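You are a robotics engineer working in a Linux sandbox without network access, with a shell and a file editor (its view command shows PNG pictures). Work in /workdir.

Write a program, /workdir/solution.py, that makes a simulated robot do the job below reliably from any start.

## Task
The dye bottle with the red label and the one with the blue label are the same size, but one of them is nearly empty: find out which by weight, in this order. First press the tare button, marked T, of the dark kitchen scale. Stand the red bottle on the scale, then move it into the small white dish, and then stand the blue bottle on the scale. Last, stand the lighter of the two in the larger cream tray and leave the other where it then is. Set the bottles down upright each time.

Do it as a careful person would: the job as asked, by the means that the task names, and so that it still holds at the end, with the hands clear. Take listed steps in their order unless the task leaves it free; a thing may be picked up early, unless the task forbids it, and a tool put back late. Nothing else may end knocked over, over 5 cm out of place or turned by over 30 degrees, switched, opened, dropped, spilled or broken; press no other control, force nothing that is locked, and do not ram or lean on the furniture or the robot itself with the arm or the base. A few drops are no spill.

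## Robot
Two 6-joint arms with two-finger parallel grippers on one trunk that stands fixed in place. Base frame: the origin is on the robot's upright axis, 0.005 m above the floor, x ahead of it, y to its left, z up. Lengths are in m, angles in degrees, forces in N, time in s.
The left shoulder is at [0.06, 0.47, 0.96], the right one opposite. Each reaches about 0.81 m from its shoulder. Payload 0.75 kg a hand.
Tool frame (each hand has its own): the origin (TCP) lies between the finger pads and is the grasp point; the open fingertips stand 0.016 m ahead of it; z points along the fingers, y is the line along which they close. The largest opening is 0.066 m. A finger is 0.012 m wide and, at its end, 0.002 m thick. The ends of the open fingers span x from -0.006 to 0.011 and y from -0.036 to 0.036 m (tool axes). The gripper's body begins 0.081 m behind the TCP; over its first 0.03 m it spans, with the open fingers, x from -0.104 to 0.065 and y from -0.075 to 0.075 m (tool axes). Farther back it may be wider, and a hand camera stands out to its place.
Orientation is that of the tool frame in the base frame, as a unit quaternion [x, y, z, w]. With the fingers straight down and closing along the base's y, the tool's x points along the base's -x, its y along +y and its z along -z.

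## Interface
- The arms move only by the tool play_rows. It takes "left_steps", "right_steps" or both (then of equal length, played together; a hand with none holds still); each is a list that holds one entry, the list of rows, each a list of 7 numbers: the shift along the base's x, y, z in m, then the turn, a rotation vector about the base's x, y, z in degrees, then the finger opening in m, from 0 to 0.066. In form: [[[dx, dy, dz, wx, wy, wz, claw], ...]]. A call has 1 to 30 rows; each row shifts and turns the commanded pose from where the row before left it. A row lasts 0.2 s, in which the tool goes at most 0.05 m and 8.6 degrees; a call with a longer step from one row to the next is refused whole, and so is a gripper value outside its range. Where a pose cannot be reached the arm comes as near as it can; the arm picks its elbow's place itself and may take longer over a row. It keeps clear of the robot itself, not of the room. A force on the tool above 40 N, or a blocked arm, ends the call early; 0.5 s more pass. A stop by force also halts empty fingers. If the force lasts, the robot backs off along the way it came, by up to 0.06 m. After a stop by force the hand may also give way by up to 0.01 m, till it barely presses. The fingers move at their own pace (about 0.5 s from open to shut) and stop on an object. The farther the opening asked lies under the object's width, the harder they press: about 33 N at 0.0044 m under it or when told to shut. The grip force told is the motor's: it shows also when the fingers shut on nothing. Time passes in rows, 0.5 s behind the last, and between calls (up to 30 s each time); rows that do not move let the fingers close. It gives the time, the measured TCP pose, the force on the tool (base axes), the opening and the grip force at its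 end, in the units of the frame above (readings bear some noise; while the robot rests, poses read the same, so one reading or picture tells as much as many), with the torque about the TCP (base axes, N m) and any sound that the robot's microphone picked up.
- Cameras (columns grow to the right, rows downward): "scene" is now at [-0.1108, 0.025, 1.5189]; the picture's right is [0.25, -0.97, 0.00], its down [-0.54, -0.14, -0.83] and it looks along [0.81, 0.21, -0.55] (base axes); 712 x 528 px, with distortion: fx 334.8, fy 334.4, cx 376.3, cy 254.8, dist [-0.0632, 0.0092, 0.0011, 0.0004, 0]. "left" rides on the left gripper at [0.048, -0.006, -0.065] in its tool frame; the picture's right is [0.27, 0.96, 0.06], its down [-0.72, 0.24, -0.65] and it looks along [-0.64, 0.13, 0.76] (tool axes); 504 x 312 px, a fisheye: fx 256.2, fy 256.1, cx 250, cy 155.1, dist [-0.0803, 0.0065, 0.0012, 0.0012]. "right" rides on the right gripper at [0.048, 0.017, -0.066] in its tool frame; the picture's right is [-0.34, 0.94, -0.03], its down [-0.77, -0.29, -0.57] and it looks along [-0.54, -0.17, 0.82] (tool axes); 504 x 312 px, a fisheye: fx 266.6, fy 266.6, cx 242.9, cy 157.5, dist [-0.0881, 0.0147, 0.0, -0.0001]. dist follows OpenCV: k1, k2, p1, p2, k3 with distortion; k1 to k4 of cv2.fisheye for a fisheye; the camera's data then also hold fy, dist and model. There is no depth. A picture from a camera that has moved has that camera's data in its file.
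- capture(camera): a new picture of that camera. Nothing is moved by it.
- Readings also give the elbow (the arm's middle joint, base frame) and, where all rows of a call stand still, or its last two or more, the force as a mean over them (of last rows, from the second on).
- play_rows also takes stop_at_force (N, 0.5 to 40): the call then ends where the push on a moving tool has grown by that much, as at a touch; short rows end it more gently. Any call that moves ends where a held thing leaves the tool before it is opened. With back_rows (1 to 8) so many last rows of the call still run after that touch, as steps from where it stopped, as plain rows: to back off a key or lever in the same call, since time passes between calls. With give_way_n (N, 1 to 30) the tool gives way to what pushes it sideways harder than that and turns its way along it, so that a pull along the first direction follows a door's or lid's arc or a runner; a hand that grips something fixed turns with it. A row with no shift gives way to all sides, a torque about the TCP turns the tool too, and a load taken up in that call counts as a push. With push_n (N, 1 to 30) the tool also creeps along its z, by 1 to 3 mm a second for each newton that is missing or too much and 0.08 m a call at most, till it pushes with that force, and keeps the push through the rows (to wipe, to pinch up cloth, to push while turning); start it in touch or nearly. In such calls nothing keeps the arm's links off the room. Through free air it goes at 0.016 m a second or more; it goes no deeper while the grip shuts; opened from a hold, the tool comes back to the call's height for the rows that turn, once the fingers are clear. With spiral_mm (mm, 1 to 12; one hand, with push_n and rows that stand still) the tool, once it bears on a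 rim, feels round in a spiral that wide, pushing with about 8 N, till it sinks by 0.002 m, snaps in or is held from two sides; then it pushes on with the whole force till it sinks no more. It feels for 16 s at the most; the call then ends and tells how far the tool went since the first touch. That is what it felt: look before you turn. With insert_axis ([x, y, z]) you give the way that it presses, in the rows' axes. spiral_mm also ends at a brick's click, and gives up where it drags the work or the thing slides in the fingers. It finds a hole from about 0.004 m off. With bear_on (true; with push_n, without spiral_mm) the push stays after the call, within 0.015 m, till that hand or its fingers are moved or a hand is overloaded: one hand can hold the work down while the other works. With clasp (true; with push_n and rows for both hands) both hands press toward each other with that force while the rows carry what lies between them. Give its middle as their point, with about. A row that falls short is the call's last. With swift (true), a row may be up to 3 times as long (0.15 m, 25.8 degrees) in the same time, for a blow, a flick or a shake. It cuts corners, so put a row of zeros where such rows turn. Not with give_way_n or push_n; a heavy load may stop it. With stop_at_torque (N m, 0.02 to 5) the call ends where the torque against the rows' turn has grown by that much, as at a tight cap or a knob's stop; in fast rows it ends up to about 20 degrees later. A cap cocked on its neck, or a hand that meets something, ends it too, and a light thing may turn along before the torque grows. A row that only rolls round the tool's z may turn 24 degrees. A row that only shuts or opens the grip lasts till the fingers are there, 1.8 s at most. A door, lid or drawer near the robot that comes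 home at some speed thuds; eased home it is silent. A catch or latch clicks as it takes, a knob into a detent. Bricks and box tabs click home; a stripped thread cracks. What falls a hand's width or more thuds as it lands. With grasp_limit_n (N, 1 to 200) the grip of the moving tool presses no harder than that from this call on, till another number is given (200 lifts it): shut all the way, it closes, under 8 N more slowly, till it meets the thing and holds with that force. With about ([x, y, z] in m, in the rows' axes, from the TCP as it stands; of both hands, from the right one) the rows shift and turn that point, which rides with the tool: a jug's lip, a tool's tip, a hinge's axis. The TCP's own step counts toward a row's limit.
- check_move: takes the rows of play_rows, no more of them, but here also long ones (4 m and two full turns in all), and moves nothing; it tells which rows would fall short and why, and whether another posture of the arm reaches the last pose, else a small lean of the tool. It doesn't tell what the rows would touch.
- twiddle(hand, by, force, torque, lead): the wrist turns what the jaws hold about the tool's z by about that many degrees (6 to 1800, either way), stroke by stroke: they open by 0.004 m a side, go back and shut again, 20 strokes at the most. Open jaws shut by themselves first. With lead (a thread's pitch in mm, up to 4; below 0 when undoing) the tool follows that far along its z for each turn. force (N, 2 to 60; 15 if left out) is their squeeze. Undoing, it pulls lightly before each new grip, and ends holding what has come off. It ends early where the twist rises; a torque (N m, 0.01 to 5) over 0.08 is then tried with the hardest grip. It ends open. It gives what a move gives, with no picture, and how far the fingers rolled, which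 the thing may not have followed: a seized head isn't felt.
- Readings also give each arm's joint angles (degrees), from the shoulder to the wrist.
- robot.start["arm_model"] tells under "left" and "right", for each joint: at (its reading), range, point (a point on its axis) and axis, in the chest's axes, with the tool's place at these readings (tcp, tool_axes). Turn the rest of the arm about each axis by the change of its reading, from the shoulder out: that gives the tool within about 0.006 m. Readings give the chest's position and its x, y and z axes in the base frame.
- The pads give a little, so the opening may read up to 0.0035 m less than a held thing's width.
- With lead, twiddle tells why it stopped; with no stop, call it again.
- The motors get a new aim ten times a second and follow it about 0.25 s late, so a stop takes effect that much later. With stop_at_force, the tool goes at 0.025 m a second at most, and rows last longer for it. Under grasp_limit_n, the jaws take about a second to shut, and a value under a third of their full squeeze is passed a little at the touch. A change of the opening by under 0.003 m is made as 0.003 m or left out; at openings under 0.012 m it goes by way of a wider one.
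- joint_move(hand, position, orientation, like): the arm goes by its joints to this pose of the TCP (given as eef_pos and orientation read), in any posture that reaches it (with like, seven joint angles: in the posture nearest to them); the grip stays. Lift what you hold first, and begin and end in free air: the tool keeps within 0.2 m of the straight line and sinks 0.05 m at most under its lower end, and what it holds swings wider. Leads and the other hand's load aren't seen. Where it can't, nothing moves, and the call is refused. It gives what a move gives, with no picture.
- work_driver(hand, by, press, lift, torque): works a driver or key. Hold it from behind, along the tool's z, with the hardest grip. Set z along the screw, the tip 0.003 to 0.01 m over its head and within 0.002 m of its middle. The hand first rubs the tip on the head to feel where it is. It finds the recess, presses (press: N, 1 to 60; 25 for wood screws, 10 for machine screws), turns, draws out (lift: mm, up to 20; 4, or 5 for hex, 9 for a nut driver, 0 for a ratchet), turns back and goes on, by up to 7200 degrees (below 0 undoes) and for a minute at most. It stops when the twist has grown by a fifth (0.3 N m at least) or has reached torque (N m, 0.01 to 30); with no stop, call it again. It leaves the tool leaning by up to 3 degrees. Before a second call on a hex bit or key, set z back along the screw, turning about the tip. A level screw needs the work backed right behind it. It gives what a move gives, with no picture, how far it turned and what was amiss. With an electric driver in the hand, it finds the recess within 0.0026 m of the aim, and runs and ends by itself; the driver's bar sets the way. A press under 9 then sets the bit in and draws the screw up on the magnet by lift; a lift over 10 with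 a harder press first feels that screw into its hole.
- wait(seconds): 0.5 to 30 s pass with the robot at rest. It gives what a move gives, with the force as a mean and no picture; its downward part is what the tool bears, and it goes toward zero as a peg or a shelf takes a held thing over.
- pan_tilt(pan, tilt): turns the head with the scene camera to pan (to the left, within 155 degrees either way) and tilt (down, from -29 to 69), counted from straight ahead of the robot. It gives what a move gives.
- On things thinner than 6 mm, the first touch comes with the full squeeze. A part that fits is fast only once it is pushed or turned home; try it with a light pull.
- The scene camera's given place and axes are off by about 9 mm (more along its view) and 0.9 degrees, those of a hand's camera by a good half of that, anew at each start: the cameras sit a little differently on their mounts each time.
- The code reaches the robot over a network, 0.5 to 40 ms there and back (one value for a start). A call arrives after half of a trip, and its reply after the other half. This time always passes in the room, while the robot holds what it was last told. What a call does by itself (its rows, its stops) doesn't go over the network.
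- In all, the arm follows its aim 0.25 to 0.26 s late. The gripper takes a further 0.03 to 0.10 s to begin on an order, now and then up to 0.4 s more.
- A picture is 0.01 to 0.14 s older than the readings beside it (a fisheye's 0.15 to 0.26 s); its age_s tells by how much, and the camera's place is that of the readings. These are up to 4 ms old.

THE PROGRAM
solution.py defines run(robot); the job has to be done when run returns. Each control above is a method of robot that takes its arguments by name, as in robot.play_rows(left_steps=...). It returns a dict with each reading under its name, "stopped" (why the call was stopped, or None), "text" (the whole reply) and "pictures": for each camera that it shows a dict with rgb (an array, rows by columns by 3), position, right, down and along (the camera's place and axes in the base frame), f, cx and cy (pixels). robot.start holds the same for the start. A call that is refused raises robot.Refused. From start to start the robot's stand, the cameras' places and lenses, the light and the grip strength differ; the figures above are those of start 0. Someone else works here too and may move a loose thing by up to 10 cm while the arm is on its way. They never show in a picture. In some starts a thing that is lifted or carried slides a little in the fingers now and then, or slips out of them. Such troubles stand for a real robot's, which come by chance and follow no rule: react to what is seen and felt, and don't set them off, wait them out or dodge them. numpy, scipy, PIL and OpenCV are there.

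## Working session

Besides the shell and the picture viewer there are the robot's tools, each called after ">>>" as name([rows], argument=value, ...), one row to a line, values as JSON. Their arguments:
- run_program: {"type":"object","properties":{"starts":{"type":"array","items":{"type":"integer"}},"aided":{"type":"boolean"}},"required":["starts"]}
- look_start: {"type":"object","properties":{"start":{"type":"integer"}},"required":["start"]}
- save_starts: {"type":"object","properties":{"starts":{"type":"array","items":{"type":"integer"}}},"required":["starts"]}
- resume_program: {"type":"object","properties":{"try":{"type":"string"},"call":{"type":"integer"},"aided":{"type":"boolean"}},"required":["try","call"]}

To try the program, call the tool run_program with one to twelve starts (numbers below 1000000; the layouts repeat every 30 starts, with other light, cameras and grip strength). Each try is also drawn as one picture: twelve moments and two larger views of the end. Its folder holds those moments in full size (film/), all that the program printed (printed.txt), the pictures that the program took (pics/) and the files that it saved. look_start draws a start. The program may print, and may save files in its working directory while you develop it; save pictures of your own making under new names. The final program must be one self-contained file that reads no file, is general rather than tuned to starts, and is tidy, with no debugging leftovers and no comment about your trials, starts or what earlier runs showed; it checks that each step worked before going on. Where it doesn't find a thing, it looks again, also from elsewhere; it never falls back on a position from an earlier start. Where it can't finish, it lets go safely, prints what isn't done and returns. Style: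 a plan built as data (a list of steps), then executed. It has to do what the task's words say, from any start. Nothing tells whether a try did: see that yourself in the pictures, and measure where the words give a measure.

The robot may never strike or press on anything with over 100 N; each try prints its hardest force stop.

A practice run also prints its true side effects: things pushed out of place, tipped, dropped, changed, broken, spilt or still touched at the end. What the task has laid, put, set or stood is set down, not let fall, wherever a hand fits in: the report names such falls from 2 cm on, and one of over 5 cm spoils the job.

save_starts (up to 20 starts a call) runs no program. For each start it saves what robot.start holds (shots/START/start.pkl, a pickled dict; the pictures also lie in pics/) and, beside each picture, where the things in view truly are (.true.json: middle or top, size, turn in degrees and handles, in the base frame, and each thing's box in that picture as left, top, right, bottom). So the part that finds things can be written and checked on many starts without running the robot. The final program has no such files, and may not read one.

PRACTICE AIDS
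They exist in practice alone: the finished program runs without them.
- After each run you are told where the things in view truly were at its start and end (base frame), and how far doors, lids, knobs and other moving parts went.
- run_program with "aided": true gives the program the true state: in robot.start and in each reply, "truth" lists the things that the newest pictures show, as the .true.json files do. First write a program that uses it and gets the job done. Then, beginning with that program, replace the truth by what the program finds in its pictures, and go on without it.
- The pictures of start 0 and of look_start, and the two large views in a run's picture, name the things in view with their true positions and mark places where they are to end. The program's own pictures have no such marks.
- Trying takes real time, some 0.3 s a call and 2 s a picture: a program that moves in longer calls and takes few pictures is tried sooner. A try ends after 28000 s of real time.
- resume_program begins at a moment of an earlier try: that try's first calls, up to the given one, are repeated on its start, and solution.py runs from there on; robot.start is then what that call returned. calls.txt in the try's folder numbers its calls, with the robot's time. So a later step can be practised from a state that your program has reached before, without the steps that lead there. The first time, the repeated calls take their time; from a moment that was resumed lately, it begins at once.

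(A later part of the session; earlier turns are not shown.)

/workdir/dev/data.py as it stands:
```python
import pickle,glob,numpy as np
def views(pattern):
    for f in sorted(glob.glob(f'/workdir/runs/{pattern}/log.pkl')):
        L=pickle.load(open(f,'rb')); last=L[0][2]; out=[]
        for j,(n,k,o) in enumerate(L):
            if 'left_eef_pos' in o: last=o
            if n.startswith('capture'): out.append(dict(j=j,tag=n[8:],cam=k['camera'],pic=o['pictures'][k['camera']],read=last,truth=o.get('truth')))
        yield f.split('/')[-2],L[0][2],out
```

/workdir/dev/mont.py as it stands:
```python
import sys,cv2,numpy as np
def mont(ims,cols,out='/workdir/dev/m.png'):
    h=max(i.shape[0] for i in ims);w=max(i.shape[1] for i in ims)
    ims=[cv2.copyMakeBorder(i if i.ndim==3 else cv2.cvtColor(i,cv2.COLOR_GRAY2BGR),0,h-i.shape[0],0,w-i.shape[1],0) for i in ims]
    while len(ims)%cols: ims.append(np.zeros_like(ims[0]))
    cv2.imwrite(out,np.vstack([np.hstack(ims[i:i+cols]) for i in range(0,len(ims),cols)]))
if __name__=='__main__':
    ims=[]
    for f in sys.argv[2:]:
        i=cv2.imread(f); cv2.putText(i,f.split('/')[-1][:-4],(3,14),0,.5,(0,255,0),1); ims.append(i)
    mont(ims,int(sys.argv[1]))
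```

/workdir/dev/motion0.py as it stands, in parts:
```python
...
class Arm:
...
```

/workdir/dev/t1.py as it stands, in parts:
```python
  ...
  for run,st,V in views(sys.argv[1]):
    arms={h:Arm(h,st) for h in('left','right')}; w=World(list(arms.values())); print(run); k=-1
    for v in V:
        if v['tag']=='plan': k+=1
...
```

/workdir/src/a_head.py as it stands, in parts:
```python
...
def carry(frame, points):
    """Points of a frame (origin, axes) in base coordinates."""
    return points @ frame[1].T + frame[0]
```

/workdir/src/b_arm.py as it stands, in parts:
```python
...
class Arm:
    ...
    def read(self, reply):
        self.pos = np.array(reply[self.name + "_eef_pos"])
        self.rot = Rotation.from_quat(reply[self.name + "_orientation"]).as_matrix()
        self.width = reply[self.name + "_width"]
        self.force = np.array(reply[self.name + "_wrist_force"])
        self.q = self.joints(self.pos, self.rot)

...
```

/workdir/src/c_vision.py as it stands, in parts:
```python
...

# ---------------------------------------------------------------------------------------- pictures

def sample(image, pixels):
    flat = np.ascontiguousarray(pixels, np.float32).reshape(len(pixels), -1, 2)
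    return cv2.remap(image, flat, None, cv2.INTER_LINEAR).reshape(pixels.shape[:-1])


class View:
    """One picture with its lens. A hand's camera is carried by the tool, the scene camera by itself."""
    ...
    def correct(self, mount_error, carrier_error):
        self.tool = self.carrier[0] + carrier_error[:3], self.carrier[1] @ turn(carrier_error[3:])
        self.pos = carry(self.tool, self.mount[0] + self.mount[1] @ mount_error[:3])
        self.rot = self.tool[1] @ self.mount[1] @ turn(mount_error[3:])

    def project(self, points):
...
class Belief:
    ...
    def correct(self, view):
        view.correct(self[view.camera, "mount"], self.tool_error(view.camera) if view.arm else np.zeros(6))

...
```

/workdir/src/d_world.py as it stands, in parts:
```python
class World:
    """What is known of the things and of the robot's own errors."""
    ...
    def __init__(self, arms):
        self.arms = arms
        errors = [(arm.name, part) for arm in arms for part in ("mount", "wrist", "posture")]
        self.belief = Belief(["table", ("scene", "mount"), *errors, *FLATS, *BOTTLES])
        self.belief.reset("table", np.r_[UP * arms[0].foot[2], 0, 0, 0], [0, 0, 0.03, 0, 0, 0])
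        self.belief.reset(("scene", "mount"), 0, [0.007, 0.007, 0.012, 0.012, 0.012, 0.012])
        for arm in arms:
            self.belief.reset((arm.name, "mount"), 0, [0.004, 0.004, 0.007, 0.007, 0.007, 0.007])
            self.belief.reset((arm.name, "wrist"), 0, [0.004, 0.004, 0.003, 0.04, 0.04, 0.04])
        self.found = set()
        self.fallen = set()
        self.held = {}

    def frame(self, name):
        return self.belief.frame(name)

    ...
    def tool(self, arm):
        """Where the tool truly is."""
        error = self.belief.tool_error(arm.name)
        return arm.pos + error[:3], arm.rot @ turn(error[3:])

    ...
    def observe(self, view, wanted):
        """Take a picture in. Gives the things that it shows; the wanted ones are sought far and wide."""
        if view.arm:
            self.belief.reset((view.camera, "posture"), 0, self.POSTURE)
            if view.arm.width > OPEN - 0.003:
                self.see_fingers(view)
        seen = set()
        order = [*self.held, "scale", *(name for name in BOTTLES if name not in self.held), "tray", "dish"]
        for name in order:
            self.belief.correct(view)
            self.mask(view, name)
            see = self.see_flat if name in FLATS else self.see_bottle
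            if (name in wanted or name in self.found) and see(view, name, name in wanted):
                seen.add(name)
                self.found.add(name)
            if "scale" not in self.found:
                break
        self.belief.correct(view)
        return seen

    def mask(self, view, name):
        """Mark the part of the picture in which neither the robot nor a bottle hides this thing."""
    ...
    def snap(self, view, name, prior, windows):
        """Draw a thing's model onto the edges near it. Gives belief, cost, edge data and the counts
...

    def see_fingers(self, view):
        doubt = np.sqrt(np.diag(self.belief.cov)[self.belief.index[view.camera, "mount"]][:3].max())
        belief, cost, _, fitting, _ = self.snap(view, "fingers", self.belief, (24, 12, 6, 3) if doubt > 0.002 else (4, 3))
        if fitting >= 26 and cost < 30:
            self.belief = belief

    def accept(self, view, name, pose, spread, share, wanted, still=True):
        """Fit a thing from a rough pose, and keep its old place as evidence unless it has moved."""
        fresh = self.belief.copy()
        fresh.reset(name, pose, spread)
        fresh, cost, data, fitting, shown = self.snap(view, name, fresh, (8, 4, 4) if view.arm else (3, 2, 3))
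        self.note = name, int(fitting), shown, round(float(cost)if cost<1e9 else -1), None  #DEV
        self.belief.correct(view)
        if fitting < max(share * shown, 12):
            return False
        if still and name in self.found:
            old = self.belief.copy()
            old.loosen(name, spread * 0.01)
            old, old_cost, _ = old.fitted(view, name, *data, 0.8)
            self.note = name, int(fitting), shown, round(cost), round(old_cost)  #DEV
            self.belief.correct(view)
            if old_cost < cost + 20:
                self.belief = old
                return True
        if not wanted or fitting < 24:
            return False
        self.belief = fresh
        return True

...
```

```bash
cd /workdir && sed -E 's/ yellow\[[^]]*\]//g; s/(scale|tray|dish|red|blue)\[/\U\1\E[/g; s/(S|T|D|R|B)[A-Z]+\[/\1[/g' /tmp/o1 | head -44
```

```text
008_start5
3 survey s 3.1  S[ 9.9 2.1 -15.4] T[ 8.5 0.4 -15.4] D[ 8.1 -1.5 -15.4] R[ 10.1 0.1 -15.5] B[ 12. 2. -15.5]
6 btn l 0.3 [ 0.6 -1.   2.7] S[ 0.8 1.8 -3.7] B[ 1.3 1.2 -3.8]
9 btn2 l 0.3 [ 0.7 -1.2  2.8] S[ 1. 1.7 -3.1] B[ 1.1 0.9 -3.3]
16 plan s 1.2  S[ 1. 1.8 -3.1] MISS-tray D[-0.5 -1.2 -3.1] R[ 1.9 0.5 -3.3] MISS-blue
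20 pre r 0.7 [-0.3  0.6 -2.2] S[ 0.9 0.6 -5.2] T[-0.2 -1.2 -5.2] D[-1.3 -2.6 -5.2] R[ 0.3 -0.7 -5.3] B[ 1.2 -0.5 -5.2]
22 pre2 r 0.7 [-0.7  0.6 -2.2] S[-2.5 -2.6 7. ] T[-2.5 -5. 7. ] D[-5.3 -7. 7. ] R[-3.9 -4.2 6.9] B[-1.4 -4. 7. ]
41 up r 0.5 [-0.2  1.  -2.3] S[-2.6 -3.1 7.4] T[-2.6 -4.8 7.4] R[-2.2 -4.4 7.3] B[-2. -4.1 7.4]
42 plan s 0.6  S[-2.5 -2.9 7.3] T[-2.6 -4.4 7.3] D[-5.4 -6.7 7.3] R[-2.1 -3.7 7.2] B[-1.9 -3.9 7.4]
46 pre l 0.5 [-0.  -0.6  3.6] S[-2.7 -0.7 5.9] D[-4.1 -2.5 5.9] R[-2.4 -0.7 5.9]
48 pre2 l 0.5 [ 0.1 -0.6  3.5] S[-2.6 -0.6 5.9] D[-3.6 -1.8 5.9] R[-2.3 -0.5 6. ]
66 up l 0.2 [ 0.6 -0.3  3.4] D[-3.6 -0.3 6. ] R[-3.7 0.5 5.6]
67 plan s 0.9  S[-2.9 0. 5.9] T[-4.1 0. 5.9] D[-3.9 -0.4 5.9] R[-3.3 0.8 6.1] B[-3.5 -0.4 6. ] MISS-yellow
69 pre l 0.5 [ 0.5 -0.7  3.6] S[-2.9 0. 5.9] T[-3.9 -0. 5.9] R[-3.2 1. 6.1] B[-3.6 -0.3 5.9]
71 pre2 l 0.5 [ 0.4 -0.8  3.7] S[-2.9 -0. 5.9] T[-3.5 -0.1 5.9] B[-3.3 -0.6 5.8]
88 up l 0.6 [ 0.4 -0.5  3.5] S[-2.9 0. 5.9] R[-3.2 0.8 6.1] B[-2.4 -0.9 6. ]
89 plan s 0.5  S[-2.9 0.1 5.9] T[-3.6 0. 5.9] D[-4. -0.6 5.9] R[-3. 0.7 6.1] B[-2.3 -0.8 6. ]
91 pre l 0.2 [ 0.1 -0.6  3.4] R[-3.1 0.9 6.1]
93 pre2 l 0.2 [ 0.1 -0.6  3.5] D[-3.6 0.4 6. ] R[-3.3 1.1 6.2]
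108 up l 0.3 [-0.3 -0.4  3.7] T[-4. 0.8 6. ] D[-3.5 0.5 6. ] R[-3.9 1.4 5.4]
111 end s 0.5  S[-3.1 0.3 5.9] T[-4.3 0.8 5.9] D[-3.7 0.2 5.9] R[-3.6 1.4 5.7] B[-2.4 -0.6 6. ]
008_start7
3 survey s 2.8  S[-12.7 1.9 -7.8] T[-13.6 1.3 -7.8] MISS-dish R[-12.1 0.3 -7.8] B[-12.4 2.7 -7.9]
6 btn r 0.3 [ 2.1  2.1 -4.2] S[-8.7 -2.2 -4.9]
9 btn2 r 0.3 [ 1.2  0.5 -3.9] S[-8.4 -3.8 -4.4]
16 plan s 1.9  S[-8.2 -3.4 -3.8] MISS-tray MISS-dish R[-9. -4.5 -3.8] blue? MISS-yellow
18 pre r 0.4 [ 0.6  0.7 -3.7] S[-4.9 0.1 -2.6] R[-5.2 -0.8 -2.7]
20 pre2 r 0.3 [ 0.5  0.6 -3.9] S[-4.5 0.7 -2.9] R[-4.6 -0.2 -3. ]
37 up r 0.4 [ 0.5  0.8 -3.8] S[-4.3 0.8 -2.1] T[-4.3 0.2 -2.1] R[-4.2 0.9 -2. ]
38 plan s 1.3  S[-4.3 0.9 -2.4] T[-4.3 0.2 -2.4] MISS-dish R[-4.1 1. -2.3] B[-3.7 1.1 -2.5] MISS-yellow
40 pre r 0.5 [ 0.7  0.9 -4. ] S[-4. 0.7 -2.4] T[-3.9 0.1 -2.4] R[-4. 0.9 -2.4] B[-3.9 1.2 -2.4]
42 pre2 r 0.5 [ 0.1  0.7 -4. ] S[-3.9 1.1 -2.1] T[-3.8 0.6 -2.1] R[-4.2 1.3 -2.1] B[-4. 1.7 -2. ]
60 up r 0.6 [ 0.4  1.  -3.8] S[-3.8 1.2 -1.9] T[-4.1 0.8 -1.9] R[-3.6 1.9 -5.4] B[-3.8 1.8 -1.9]
61 plan s 1.0  S[-4. 2.1 -1.6] T[-4.5 1.4 -1.6] D[-14. 3. -1.6] R[-2.7 1.4 -4. ] B[-3.8 2.3 -1.4]
63 pre r 0.3 [ 0.5  0.6 -4.1] S[-4.2 2.6 -2. ] B[-4.4 3.2 -1.9]
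65 pre2 r 0.1 [ 0.5  0.3 -4.3] B[-4.9 4.6 -1.5]
85 up r 0.7 [ 0.5  0.8 -4.1] S[-4.5 3.5 -1.6] T[-4.7 3.8 -1.6] B[-5.3 3.4 -1.7]
86 plan s 0.9  S[-4.8 3.7 -1.6] T[-4.8 3.8 -1.6] D[-13.9 4.7 -1.6] R[-2.4 3.2 -3.9] B[-5.5 3.4 -1.7] MISS-yellow
88 pre r 0.7 [ 0.8  0.7 -3.9] S[-4.6 3.6 -1.6] T[-4.6 3.8 -1.6] R[-3. 3.7 -3.7] B[-5.2 3.3 -1.8]
90 pre2 r 0.7 [ 1.   0.2 -2.6] S[-4.6 2.4 -1.6] T[-4.8 4.4 -1.6] R[-3.7 4.4 -3.3]
108 up r 0.5 [ 0.5  0.6 -4.1] T[-5. 4.2 -1.6] R[-4.7 4. -2.4] B[-5.4 3.4 -1.8]
111 end s 0.6  S[-4.9 3.1 -1.8] T[-5.1 4.4 -1.8] D[-14.1 3.9 -1.8] R[-4.4 4. -2.2] B[-5.5 3.6 -1.9]
008_start8
3 survey s 3.2  S[ -9.2 0. -11.7] T[ -9.6 -2. -11.7] D[ -8.7 -2.3 -11.7] R[ -8.3 -0.3 -11.8] B[ -9. -1. -11.8]
```

```bash
cd /workdir/dev; export OMP_NUM_THREADS=1; python3 t1.py '008_start[57]' >/dev/null; python3 - <<'E'
import pickle,sys
from mont import mont
ims=pickle.load(open('/tmp/ims.pkl','rb'))
mont([ims[1],ims[4],ims[5],ims[8],ims[26],ims[27][250:874,300:1308]],2)
E
grep "SNAP \(at\|shut\|down\)" ../runs/008_start5/out.txt
```

```text
SNAP at cap-tcp [0.3 0.7 2.6] 0 0.0659
SNAP shut cap-tcp [0.4 0.  3. ] 0 0.0343
SNAP down cap-tcp [-0.3  0.4  3.4] 1 0.0343
SNAP at cap-tcp [-0.3  0.2  3.3] 0 0.0659
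SNAP shut cap-tcp [-1.8 -0.3  2.5] 1 0.0331
SNAP down cap-tcp [-1.5  0.3  3.1] 2 0.0331
SNAP at cap-tcp [-0.9 -1.6  2.3] 0 0.0659
SNAP shut cap-tcp [-1.  -1.5  2.6] 0 0.0335
SNAP down cap-tcp [-1.1 -0.4  2.4] 0 0.0335
SNAP at cap-tcp [-0.1  0.2  4.5] 0 0.0655
SNAP shut cap-tcp [-2.4  0.2  3.8] 1 0.0328
SNAP down cap-tcp [-3.2 -1.4  4.1] 1 0.0328
```

View /workdir/dev/m.png

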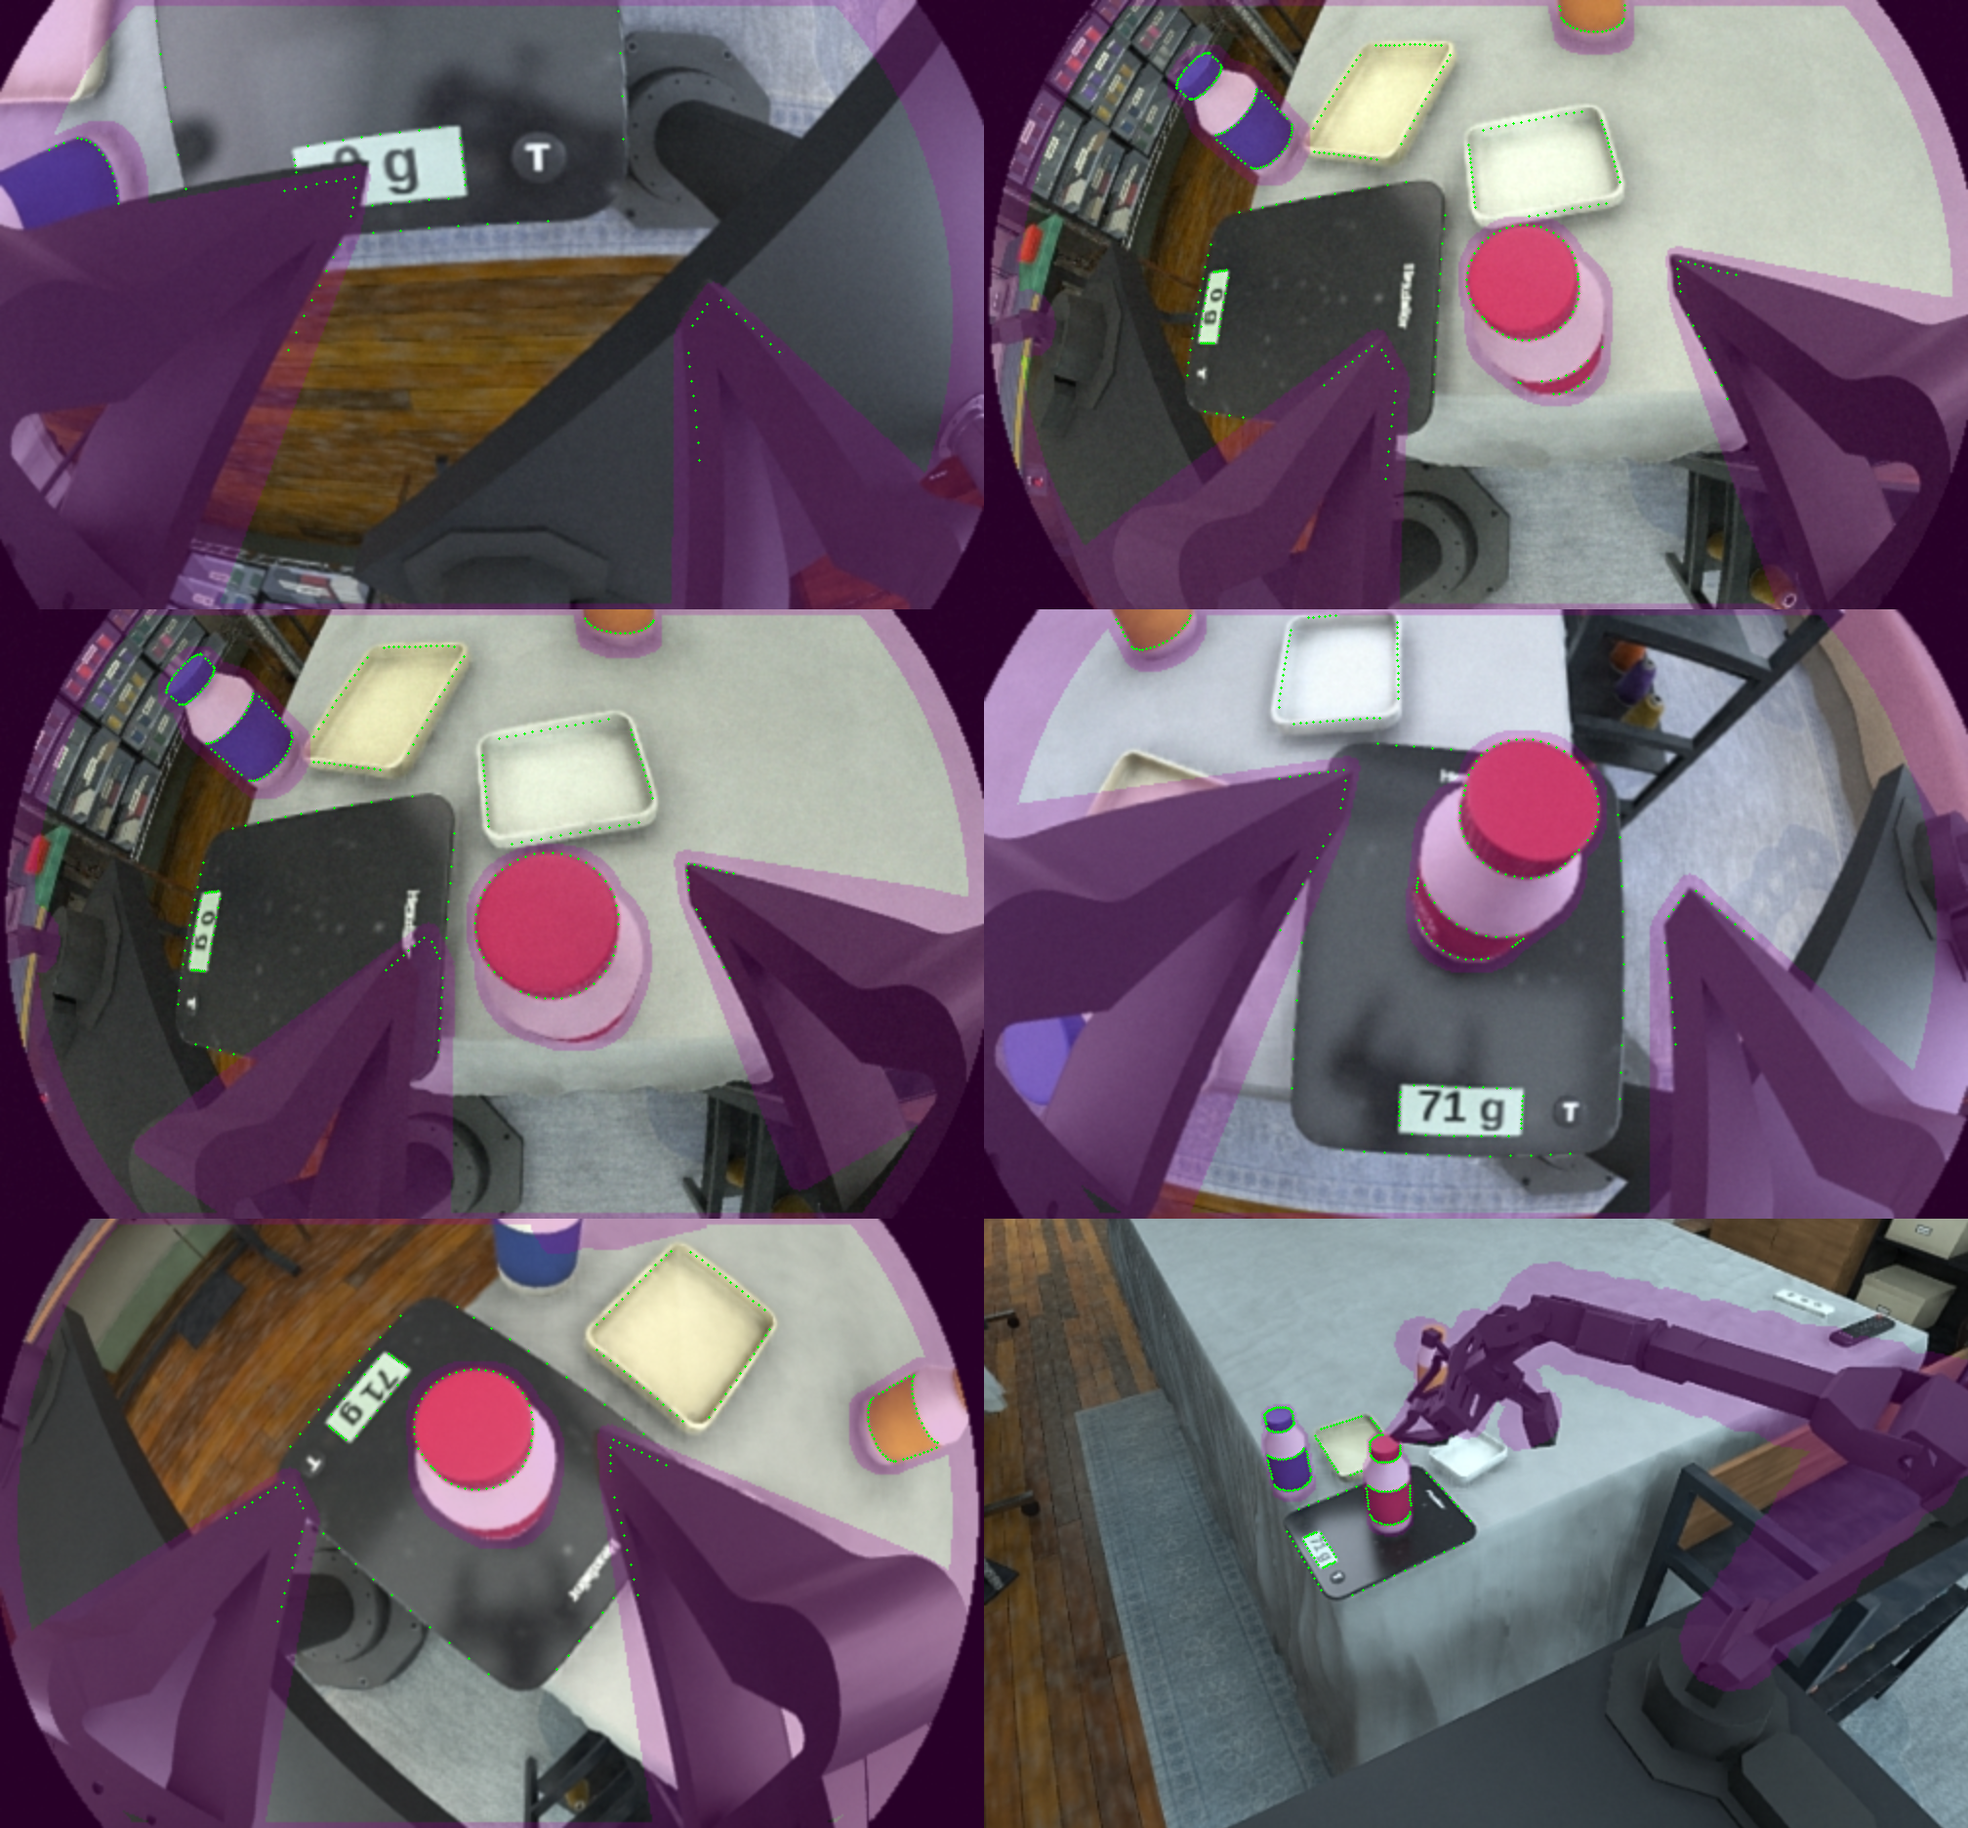

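```bash
cd /workdir/dev; cat > t6.py <<'E'
from t1 import *
for run,st,V in views('008*'):
    V=[dict(tag='start',cam=h,pic=st['pictures'][h],read=st) for h in('left','right')]+V
    for h in('left','right'):
        s=''
        for v in V:
            if v['cam']!=h or v['read'][h+'_width']<.06 or v['tag']=='pre2': continue
            arms={k:Arm(k,st) for k in('left','right')}; arms[h].read(v['read']); w=World(list(arms.values()))
            view=View(h,v['pic'],arms[h]); b,c,_,f,_=w.snap(view,'fingers',w.belief,(24,12,6,3))
            b.correct(view); t=(view.tool[0]-view.pos)@view.rot; w.belief.correct(view); t0=(view.tool[0]-view.pos)@view.rot
            s+=f' {v["tag"][0]}{f}'+(f'/{c:.0f}'+str(((t-t0)*1000).round(1).tolist()).replace(' ','') if f>=30 else '')
        print(run[9:],h[0],s)
E
OMP_NUM_THREADS=1 python3 t6.py
```

```text
12 l  s34/7[-4.1,-4.0,14.6]
12 r  s34/8[1.1,-9.0,10.7] b20 p24 u10 p13 u32/8[1.3,-9.2,10.3] p20 u17 p26 u37/9[1.1,-9.3,10.3]
26 l  s34/6[-2.1,-3.6,10.5] b15 p23 u27 p26 u36/5[-2.0,-3.6,10.2]
26 r  s22 p25 u17 p21 u24
28 l  s38/2[0.0,0.3,5.7] b14 p35/1[-0.4,0.6,4.9] u40/3[-0.1,0.5,5.6] p25 u28 p38/2[-0.1,0.6,5.4] u27
28 r  s20 p25 u21
29 l  s10 b2 p38/12[1.2,-10.8,-7.5] u18 p12 u19 p25 u20 p34/13[0.9,-10.9,-7.2] u8
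29 r  s23
4 l  s30/6[0.7,-4.6,-7.7] b17 p38/5[0.6,-4.2,-7.7] u32/5[0.4,-4.3,-7.9] p39/6[0.2,-4.6,-7.6] u32/5[0.3,-4.8,-7.0] p23 u33/4[0.4,-4.1,-8.3] p32/5[0.1,-4.9,-6.6] u21
4 r  s21
5 l  s36/6[1.7,-2.6,1.9] b17 p29 u32/6[2.0,-2.6,1.7] p20 u27 p27 u24
5 r  s17 p22 u25
7 l  s20
7 r  s33/8[-0.1,2.9,8.1] b17 p20 u9 p10 u23 p21 u6 p24 u26
8 l  s39/5[2.9,-5.1,2.7] b15 p37/5[2.9,-5.5,2.5] u18 p22 u37/5[2.8,-5.1,2.3] p24 u21 p38/5[3.1,-5.3,2.6] u20
8 r  s32/4[2.4,-1.7,10.7]
```

```bash
cd /workdir; python3 - <<'E'
s=open('src/d_world.py').read()
a=s.index("    def see_fingers("); b=s.index("    def accept(")
s=s[:a]+'''    def see_fingers(self, view):
        """Learn from the open fingertips how a hand's camera truly sits; it takes a bright ground behind them."""
        if view.camera not in self.calibrated and view.arm.width > OPEN - 0.003:
            belief, cost, _, fitting, shown = self.snap(view, "fingers", self.belief, (32, 18, 10, 5, 3))
            if fitting >= 0.78 * shown and cost < 25:
                self.belief = belief
                self.calibrated.add(view.camera)

'''+s[b:]
s=s.replace('''            if view.arm.width > OPEN - 0.003:
                self.see_fingers(view)''','''            self.see_fingers(view)''').replace("        self.found = set()\n","        self.calibrated = set()\n        self.found = set()\n").replace("[0.004, 0.004, 0.007, 0.007","[0.004, 0.006, 0.009, 0.007")
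open('src/d_world.py','w').write(s)
s=open('dev/t1.py').read()
s=s.replace("print(run); k=-1","print(run); k=-1\n    for h in arms: w.see_fingers(View(h,st['pictures'][h],arms[h]))")
open('dev/t1.py','w').write(s)
E
cd dev; cat > t7.py <<'E'
from t1 import *
import glob
out=[]
def grab(w,view,tag):
    w.mask(view,'scale'); x,y=np.meshgrid((np.arange(122)-60.5)*.0005,(24.5-np.arange(50))*.0005)
    px=view.project(carry(w.frame('scale'),np.dstack([x,y,0*x])+DISPLAY))
    if sample(view.clear,px).mean()>.97: out.append((tag,sample(view.grey,px),view,w.frame('scale')))
if sys.argv[1]=='a':
  for run,st,V in views('008*'):
    arms={h:Arm(h,st) for h in('left','right')}; w=World(list(arms.values())); k=0
    for h in arms: w.see_fingers(View(h,st['pictures'][h],arms[h]))
    for v in V:
        if v['tag']=='up': k+=1
        if v['tag'] in('lift','over','pre2'): continue
        for a in arms.values(): a.read(v['read'])
        view=View(v['cam'],v['pic'],arms.get(v['cam']))
        if 'scale' in w.observe(view,('scale',)+BOTTLES): grab(w,view,(run,v['cam'],[0,71,0,196,196][k]))
else:
  for d in sorted(glob.glob('/workdir/shots/*')):
    st=pickle.load(open(d+'/start.pkl','rb')); arms={h:Arm(h,st) for h in('left','right')}; w=World(list(arms.values()))
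    view=View('scene',st['pictures']['scene'])
    if 'scale' in w.observe(view,('scale',)): grab(w,view,(d[15:],'scene',34 if int(d[15:])%30==18 else 0))
pickle.dump([(t,i,{k:v for k,v in vw.__dict__.items() if k in('focal','centre','dist','fisheye','pos','rot','grey','clear')},f) for t,i,vw,f in out],open(f'/tmp/disp_{sys.argv[1]}.pkl','wb'))
E
export OMP_NUM_THREADS=1; python3 t7.py a & python3 t7.py b; wait; python3 - <<'E'
import pickle,cv2
from mont import mont
D=pickle.load(open('/tmp/disp_a.pkl','rb'))+pickle.load(open('/tmp/disp_b.pkl','rb'))
print(len(D))
D=[d for d in D if d[0][2]]+[d for d in D if not d[0][2]][:8]
D.sort(key=lambda d:(d[0][2],d[0][1]))
mont([cv2.resize(d[1].astype('u1'),None,fx=2,fy=2) for d in D],7)
E
```

```text
112
```

View /workdir/dev/m.png

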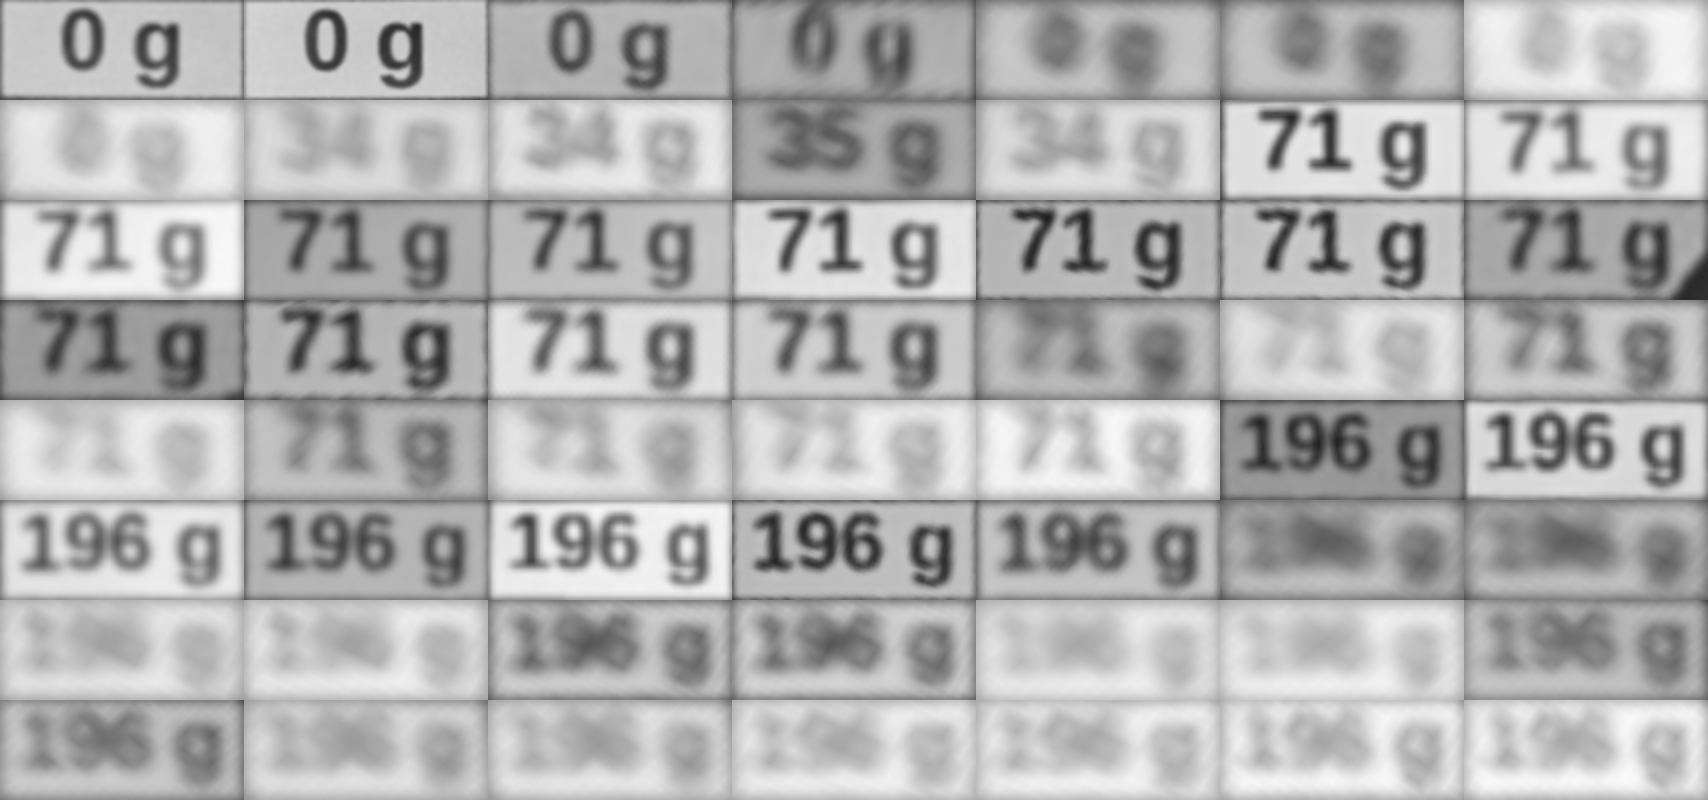

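```bash
cd /workdir; cat > src/e_display.py <<'E'


# ------------------------------------------------------------------------------------- the display

# Each sign of the display's type: its advance and one pen stroke x, y, x, y ... in hundredths of the size.
GLYPHS = {
    "0": (56, (28, 64, 16, 59, 11, 44, 11, 25, 16, 10, 28, 5, 40, 10, 45, 25, 45, 44, 40, 59, 28, 64)),
    "1": (56, (11, 53, 27, 64, 30, 64, 30, 5, 11, 5, 48, 5)),
    "2": (56, (11, 52, 16, 61, 28, 64, 40, 61, 44, 50, 39, 39, 18, 21, 9, 5, 47, 5)),
    "3": (56, (11, 54, 17, 62, 28, 64, 39, 61, 43, 51, 37, 39, 25, 35, 39, 32, 45, 20, 40, 8, 28, 5, 15, 8, 10, 16)),
    "4": (56, (39, 4, 39, 64, 35, 64, 6, 20, 50, 19)),
    "5": (56, (44, 63, 14, 63, 12, 34, 20, 39, 31, 41, 42, 36, 46, 23, 41, 9, 28, 5, 16, 7, 11, 14)),
    "6": (56, (43, 57, 38, 63, 29, 64, 17, 59, 11, 42, 12, 20, 18, 8, 29, 5, 40, 9, 45, 22, 41, 35, 30, 40, 13, 31)),
    "7": (56, (9, 63, 46, 63, 33, 42, 25, 23, 22, 4)),
    "8": (56, (16, 41, 12, 51, 17, 62, 28, 65, 39, 62, 44, 51, 40, 41, 15, 31, 10, 20, 15, 8, 28, 4, 41, 8, 46, 20,
               41, 31, 16, 41)),
    "9": (56, (13, 12, 18, 6, 27, 5, 39, 10, 45, 27, 44, 49, 38, 61, 27, 64, 16, 60, 11, 47, 15, 34, 26, 29, 43, 38)),
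    "g": (61, (48, 49, 47, 34, 40, 45, 28, 49, 15, 43, 11, 27, 15, 11, 27, 6, 41, 11, 48, 30, 48, -1, 43, -13,
               30, -16, 18, -14, 13, -9)),
    "-": (33, (9, 26, 24, 26)),
    " ": (28, ()),
}


def draw_text(text):
    """The display's face with this text, at two pixels a millimetre and without its border."""
    width = sum(GLYPHS[sign][0] for sign in text)
    size = min(1.74, 420 / width)
    face, left = np.zeros((176, 440), np.float32), 220 - size * width / 2
    for advance, pen in map(GLYPHS.get, text):
        points = np.reshape(pen, (-1, 2)) * [size, -size] + [left, 128]
        cv2.polylines(face, [np.round(points).astype(np.int32)], False, 1, round(12 * size))
        left += advance * size
    return cv2.GaussianBlur(cv2.resize(face, (110, 44), interpolation=cv2.INTER_AREA), (0, 0), 1.8)


def read_display(view, scale):
    """The grams that the scale shows; None if the display is hidden, too small or not legible."""
    x, y = np.meshgrid((np.arange(116) - 57.5) * 0.0005, (23.5 - np.arange(48)) * 0.0005)
    pixels = view.project(carry(scale, DISPLAY + np.dstack([x, y, np.zeros_like(x)])))
    zoom = np.linalg.svd([pixels[24, 60] - pixels[24, 58], pixels[26, 58] - pixels[24, 58]], compute_uv=False)
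    if sample(view.clear, pixels).mean() < 0.98 or zoom.min() < 0.6:
        return None
    ink = -sample(view.grey, pixels)

    def likeness(number):
        return cv2.matchTemplate(ink, draw_text(number + " g"), cv2.TM_CCOEFF_NORMED).max()

    readings = []
    for number in ("8", "88", "888", "8888", "-8", "-88", "-888"):
        for k in 2 * [k for k, sign in enumerate(number) if sign != "-"]:
            number = max((number[:k] + digit + number[k + 1:] for digit in "0123456789"), key=likeness)
        readings.append(number)
    best = max(readings, key=likeness)
    debug("display", best, round(likeness(best), 2), zoom.round(2))  #DEV
    return int(best) if likeness(best) > 0.8 else None
E
cd dev; cat > t8.py <<'E'
from t1 import *
debug=lambda *a:print(*a[1:],end=' ')
exec(open('/workdir/src/e_display.py').read())
for t,i,d,f in pickle.load(open('/tmp/disp_a.pkl','rb')):
    if t[1]=='scene': continue
    v=View.__new__(View); v.__dict__.update(d); r=read_display(v,f); print('OK' if r==t[2] else f'--{t} {r}',end=' | ')
mont([cv2.resize((255-200*draw_text(t)).astype('u1'),None,fx=3,fy=3) for t in('0 g','71 g','196 g','234 g','-58 g')],5)
E
python3 t8.py
```

```text
0 0.96 [1.4 1.3] OK | 0 0.94 [1.9 1.8] OK | 0 0.98 [0.9 0.8] OK | --('008_start26', 'right', 0) None | 71 0.89 [0.9 0.7] OK | 71 0.96 [0.8 0.7] OK | 196 0.95 [0.9 0.9] OK | --('008_start28', 'right', 0) None | 71 0.97 [0.9 0.7] OK | 71 0.97 [1.  0.9] OK | 196 0.94 [0.9 0.8] OK | 0 0.32 [1.4 1.4] --('008_start29', 'left', 0) None | 0 0.94 [1.9 1.8] OK | 71 0.96 [1.  0.9] OK | 71 0.96 [0.9 0.9] OK | 196 0.94 [1.  0.9] OK | 71 0.97 [1.  0.9] OK | 71 0.96 [1.  0.9] OK | 196 0.96 [1.  0.9] OK | --('008_start5', 'right', 0) None | 71 0.97 [1. 1.] OK | 196 0.94 [1.  0.9] OK | 0 0.96 [1.5 1.4] OK | 0 0.93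 [2.  1.9] OK | --('008_start7', 'right', 0) None | 71 0.97 [0.8 0.7] OK | 71 0.97 [0.8 0.7] OK | --('008_start7', 'right', 0) None | 196 0.93 [0.8 0.7] OK | 71 0.97 [1.  0.9] OK | 71 0.97 [0.9 0.9] OK | 196 0.95 [1.  0.9] OK | 
```

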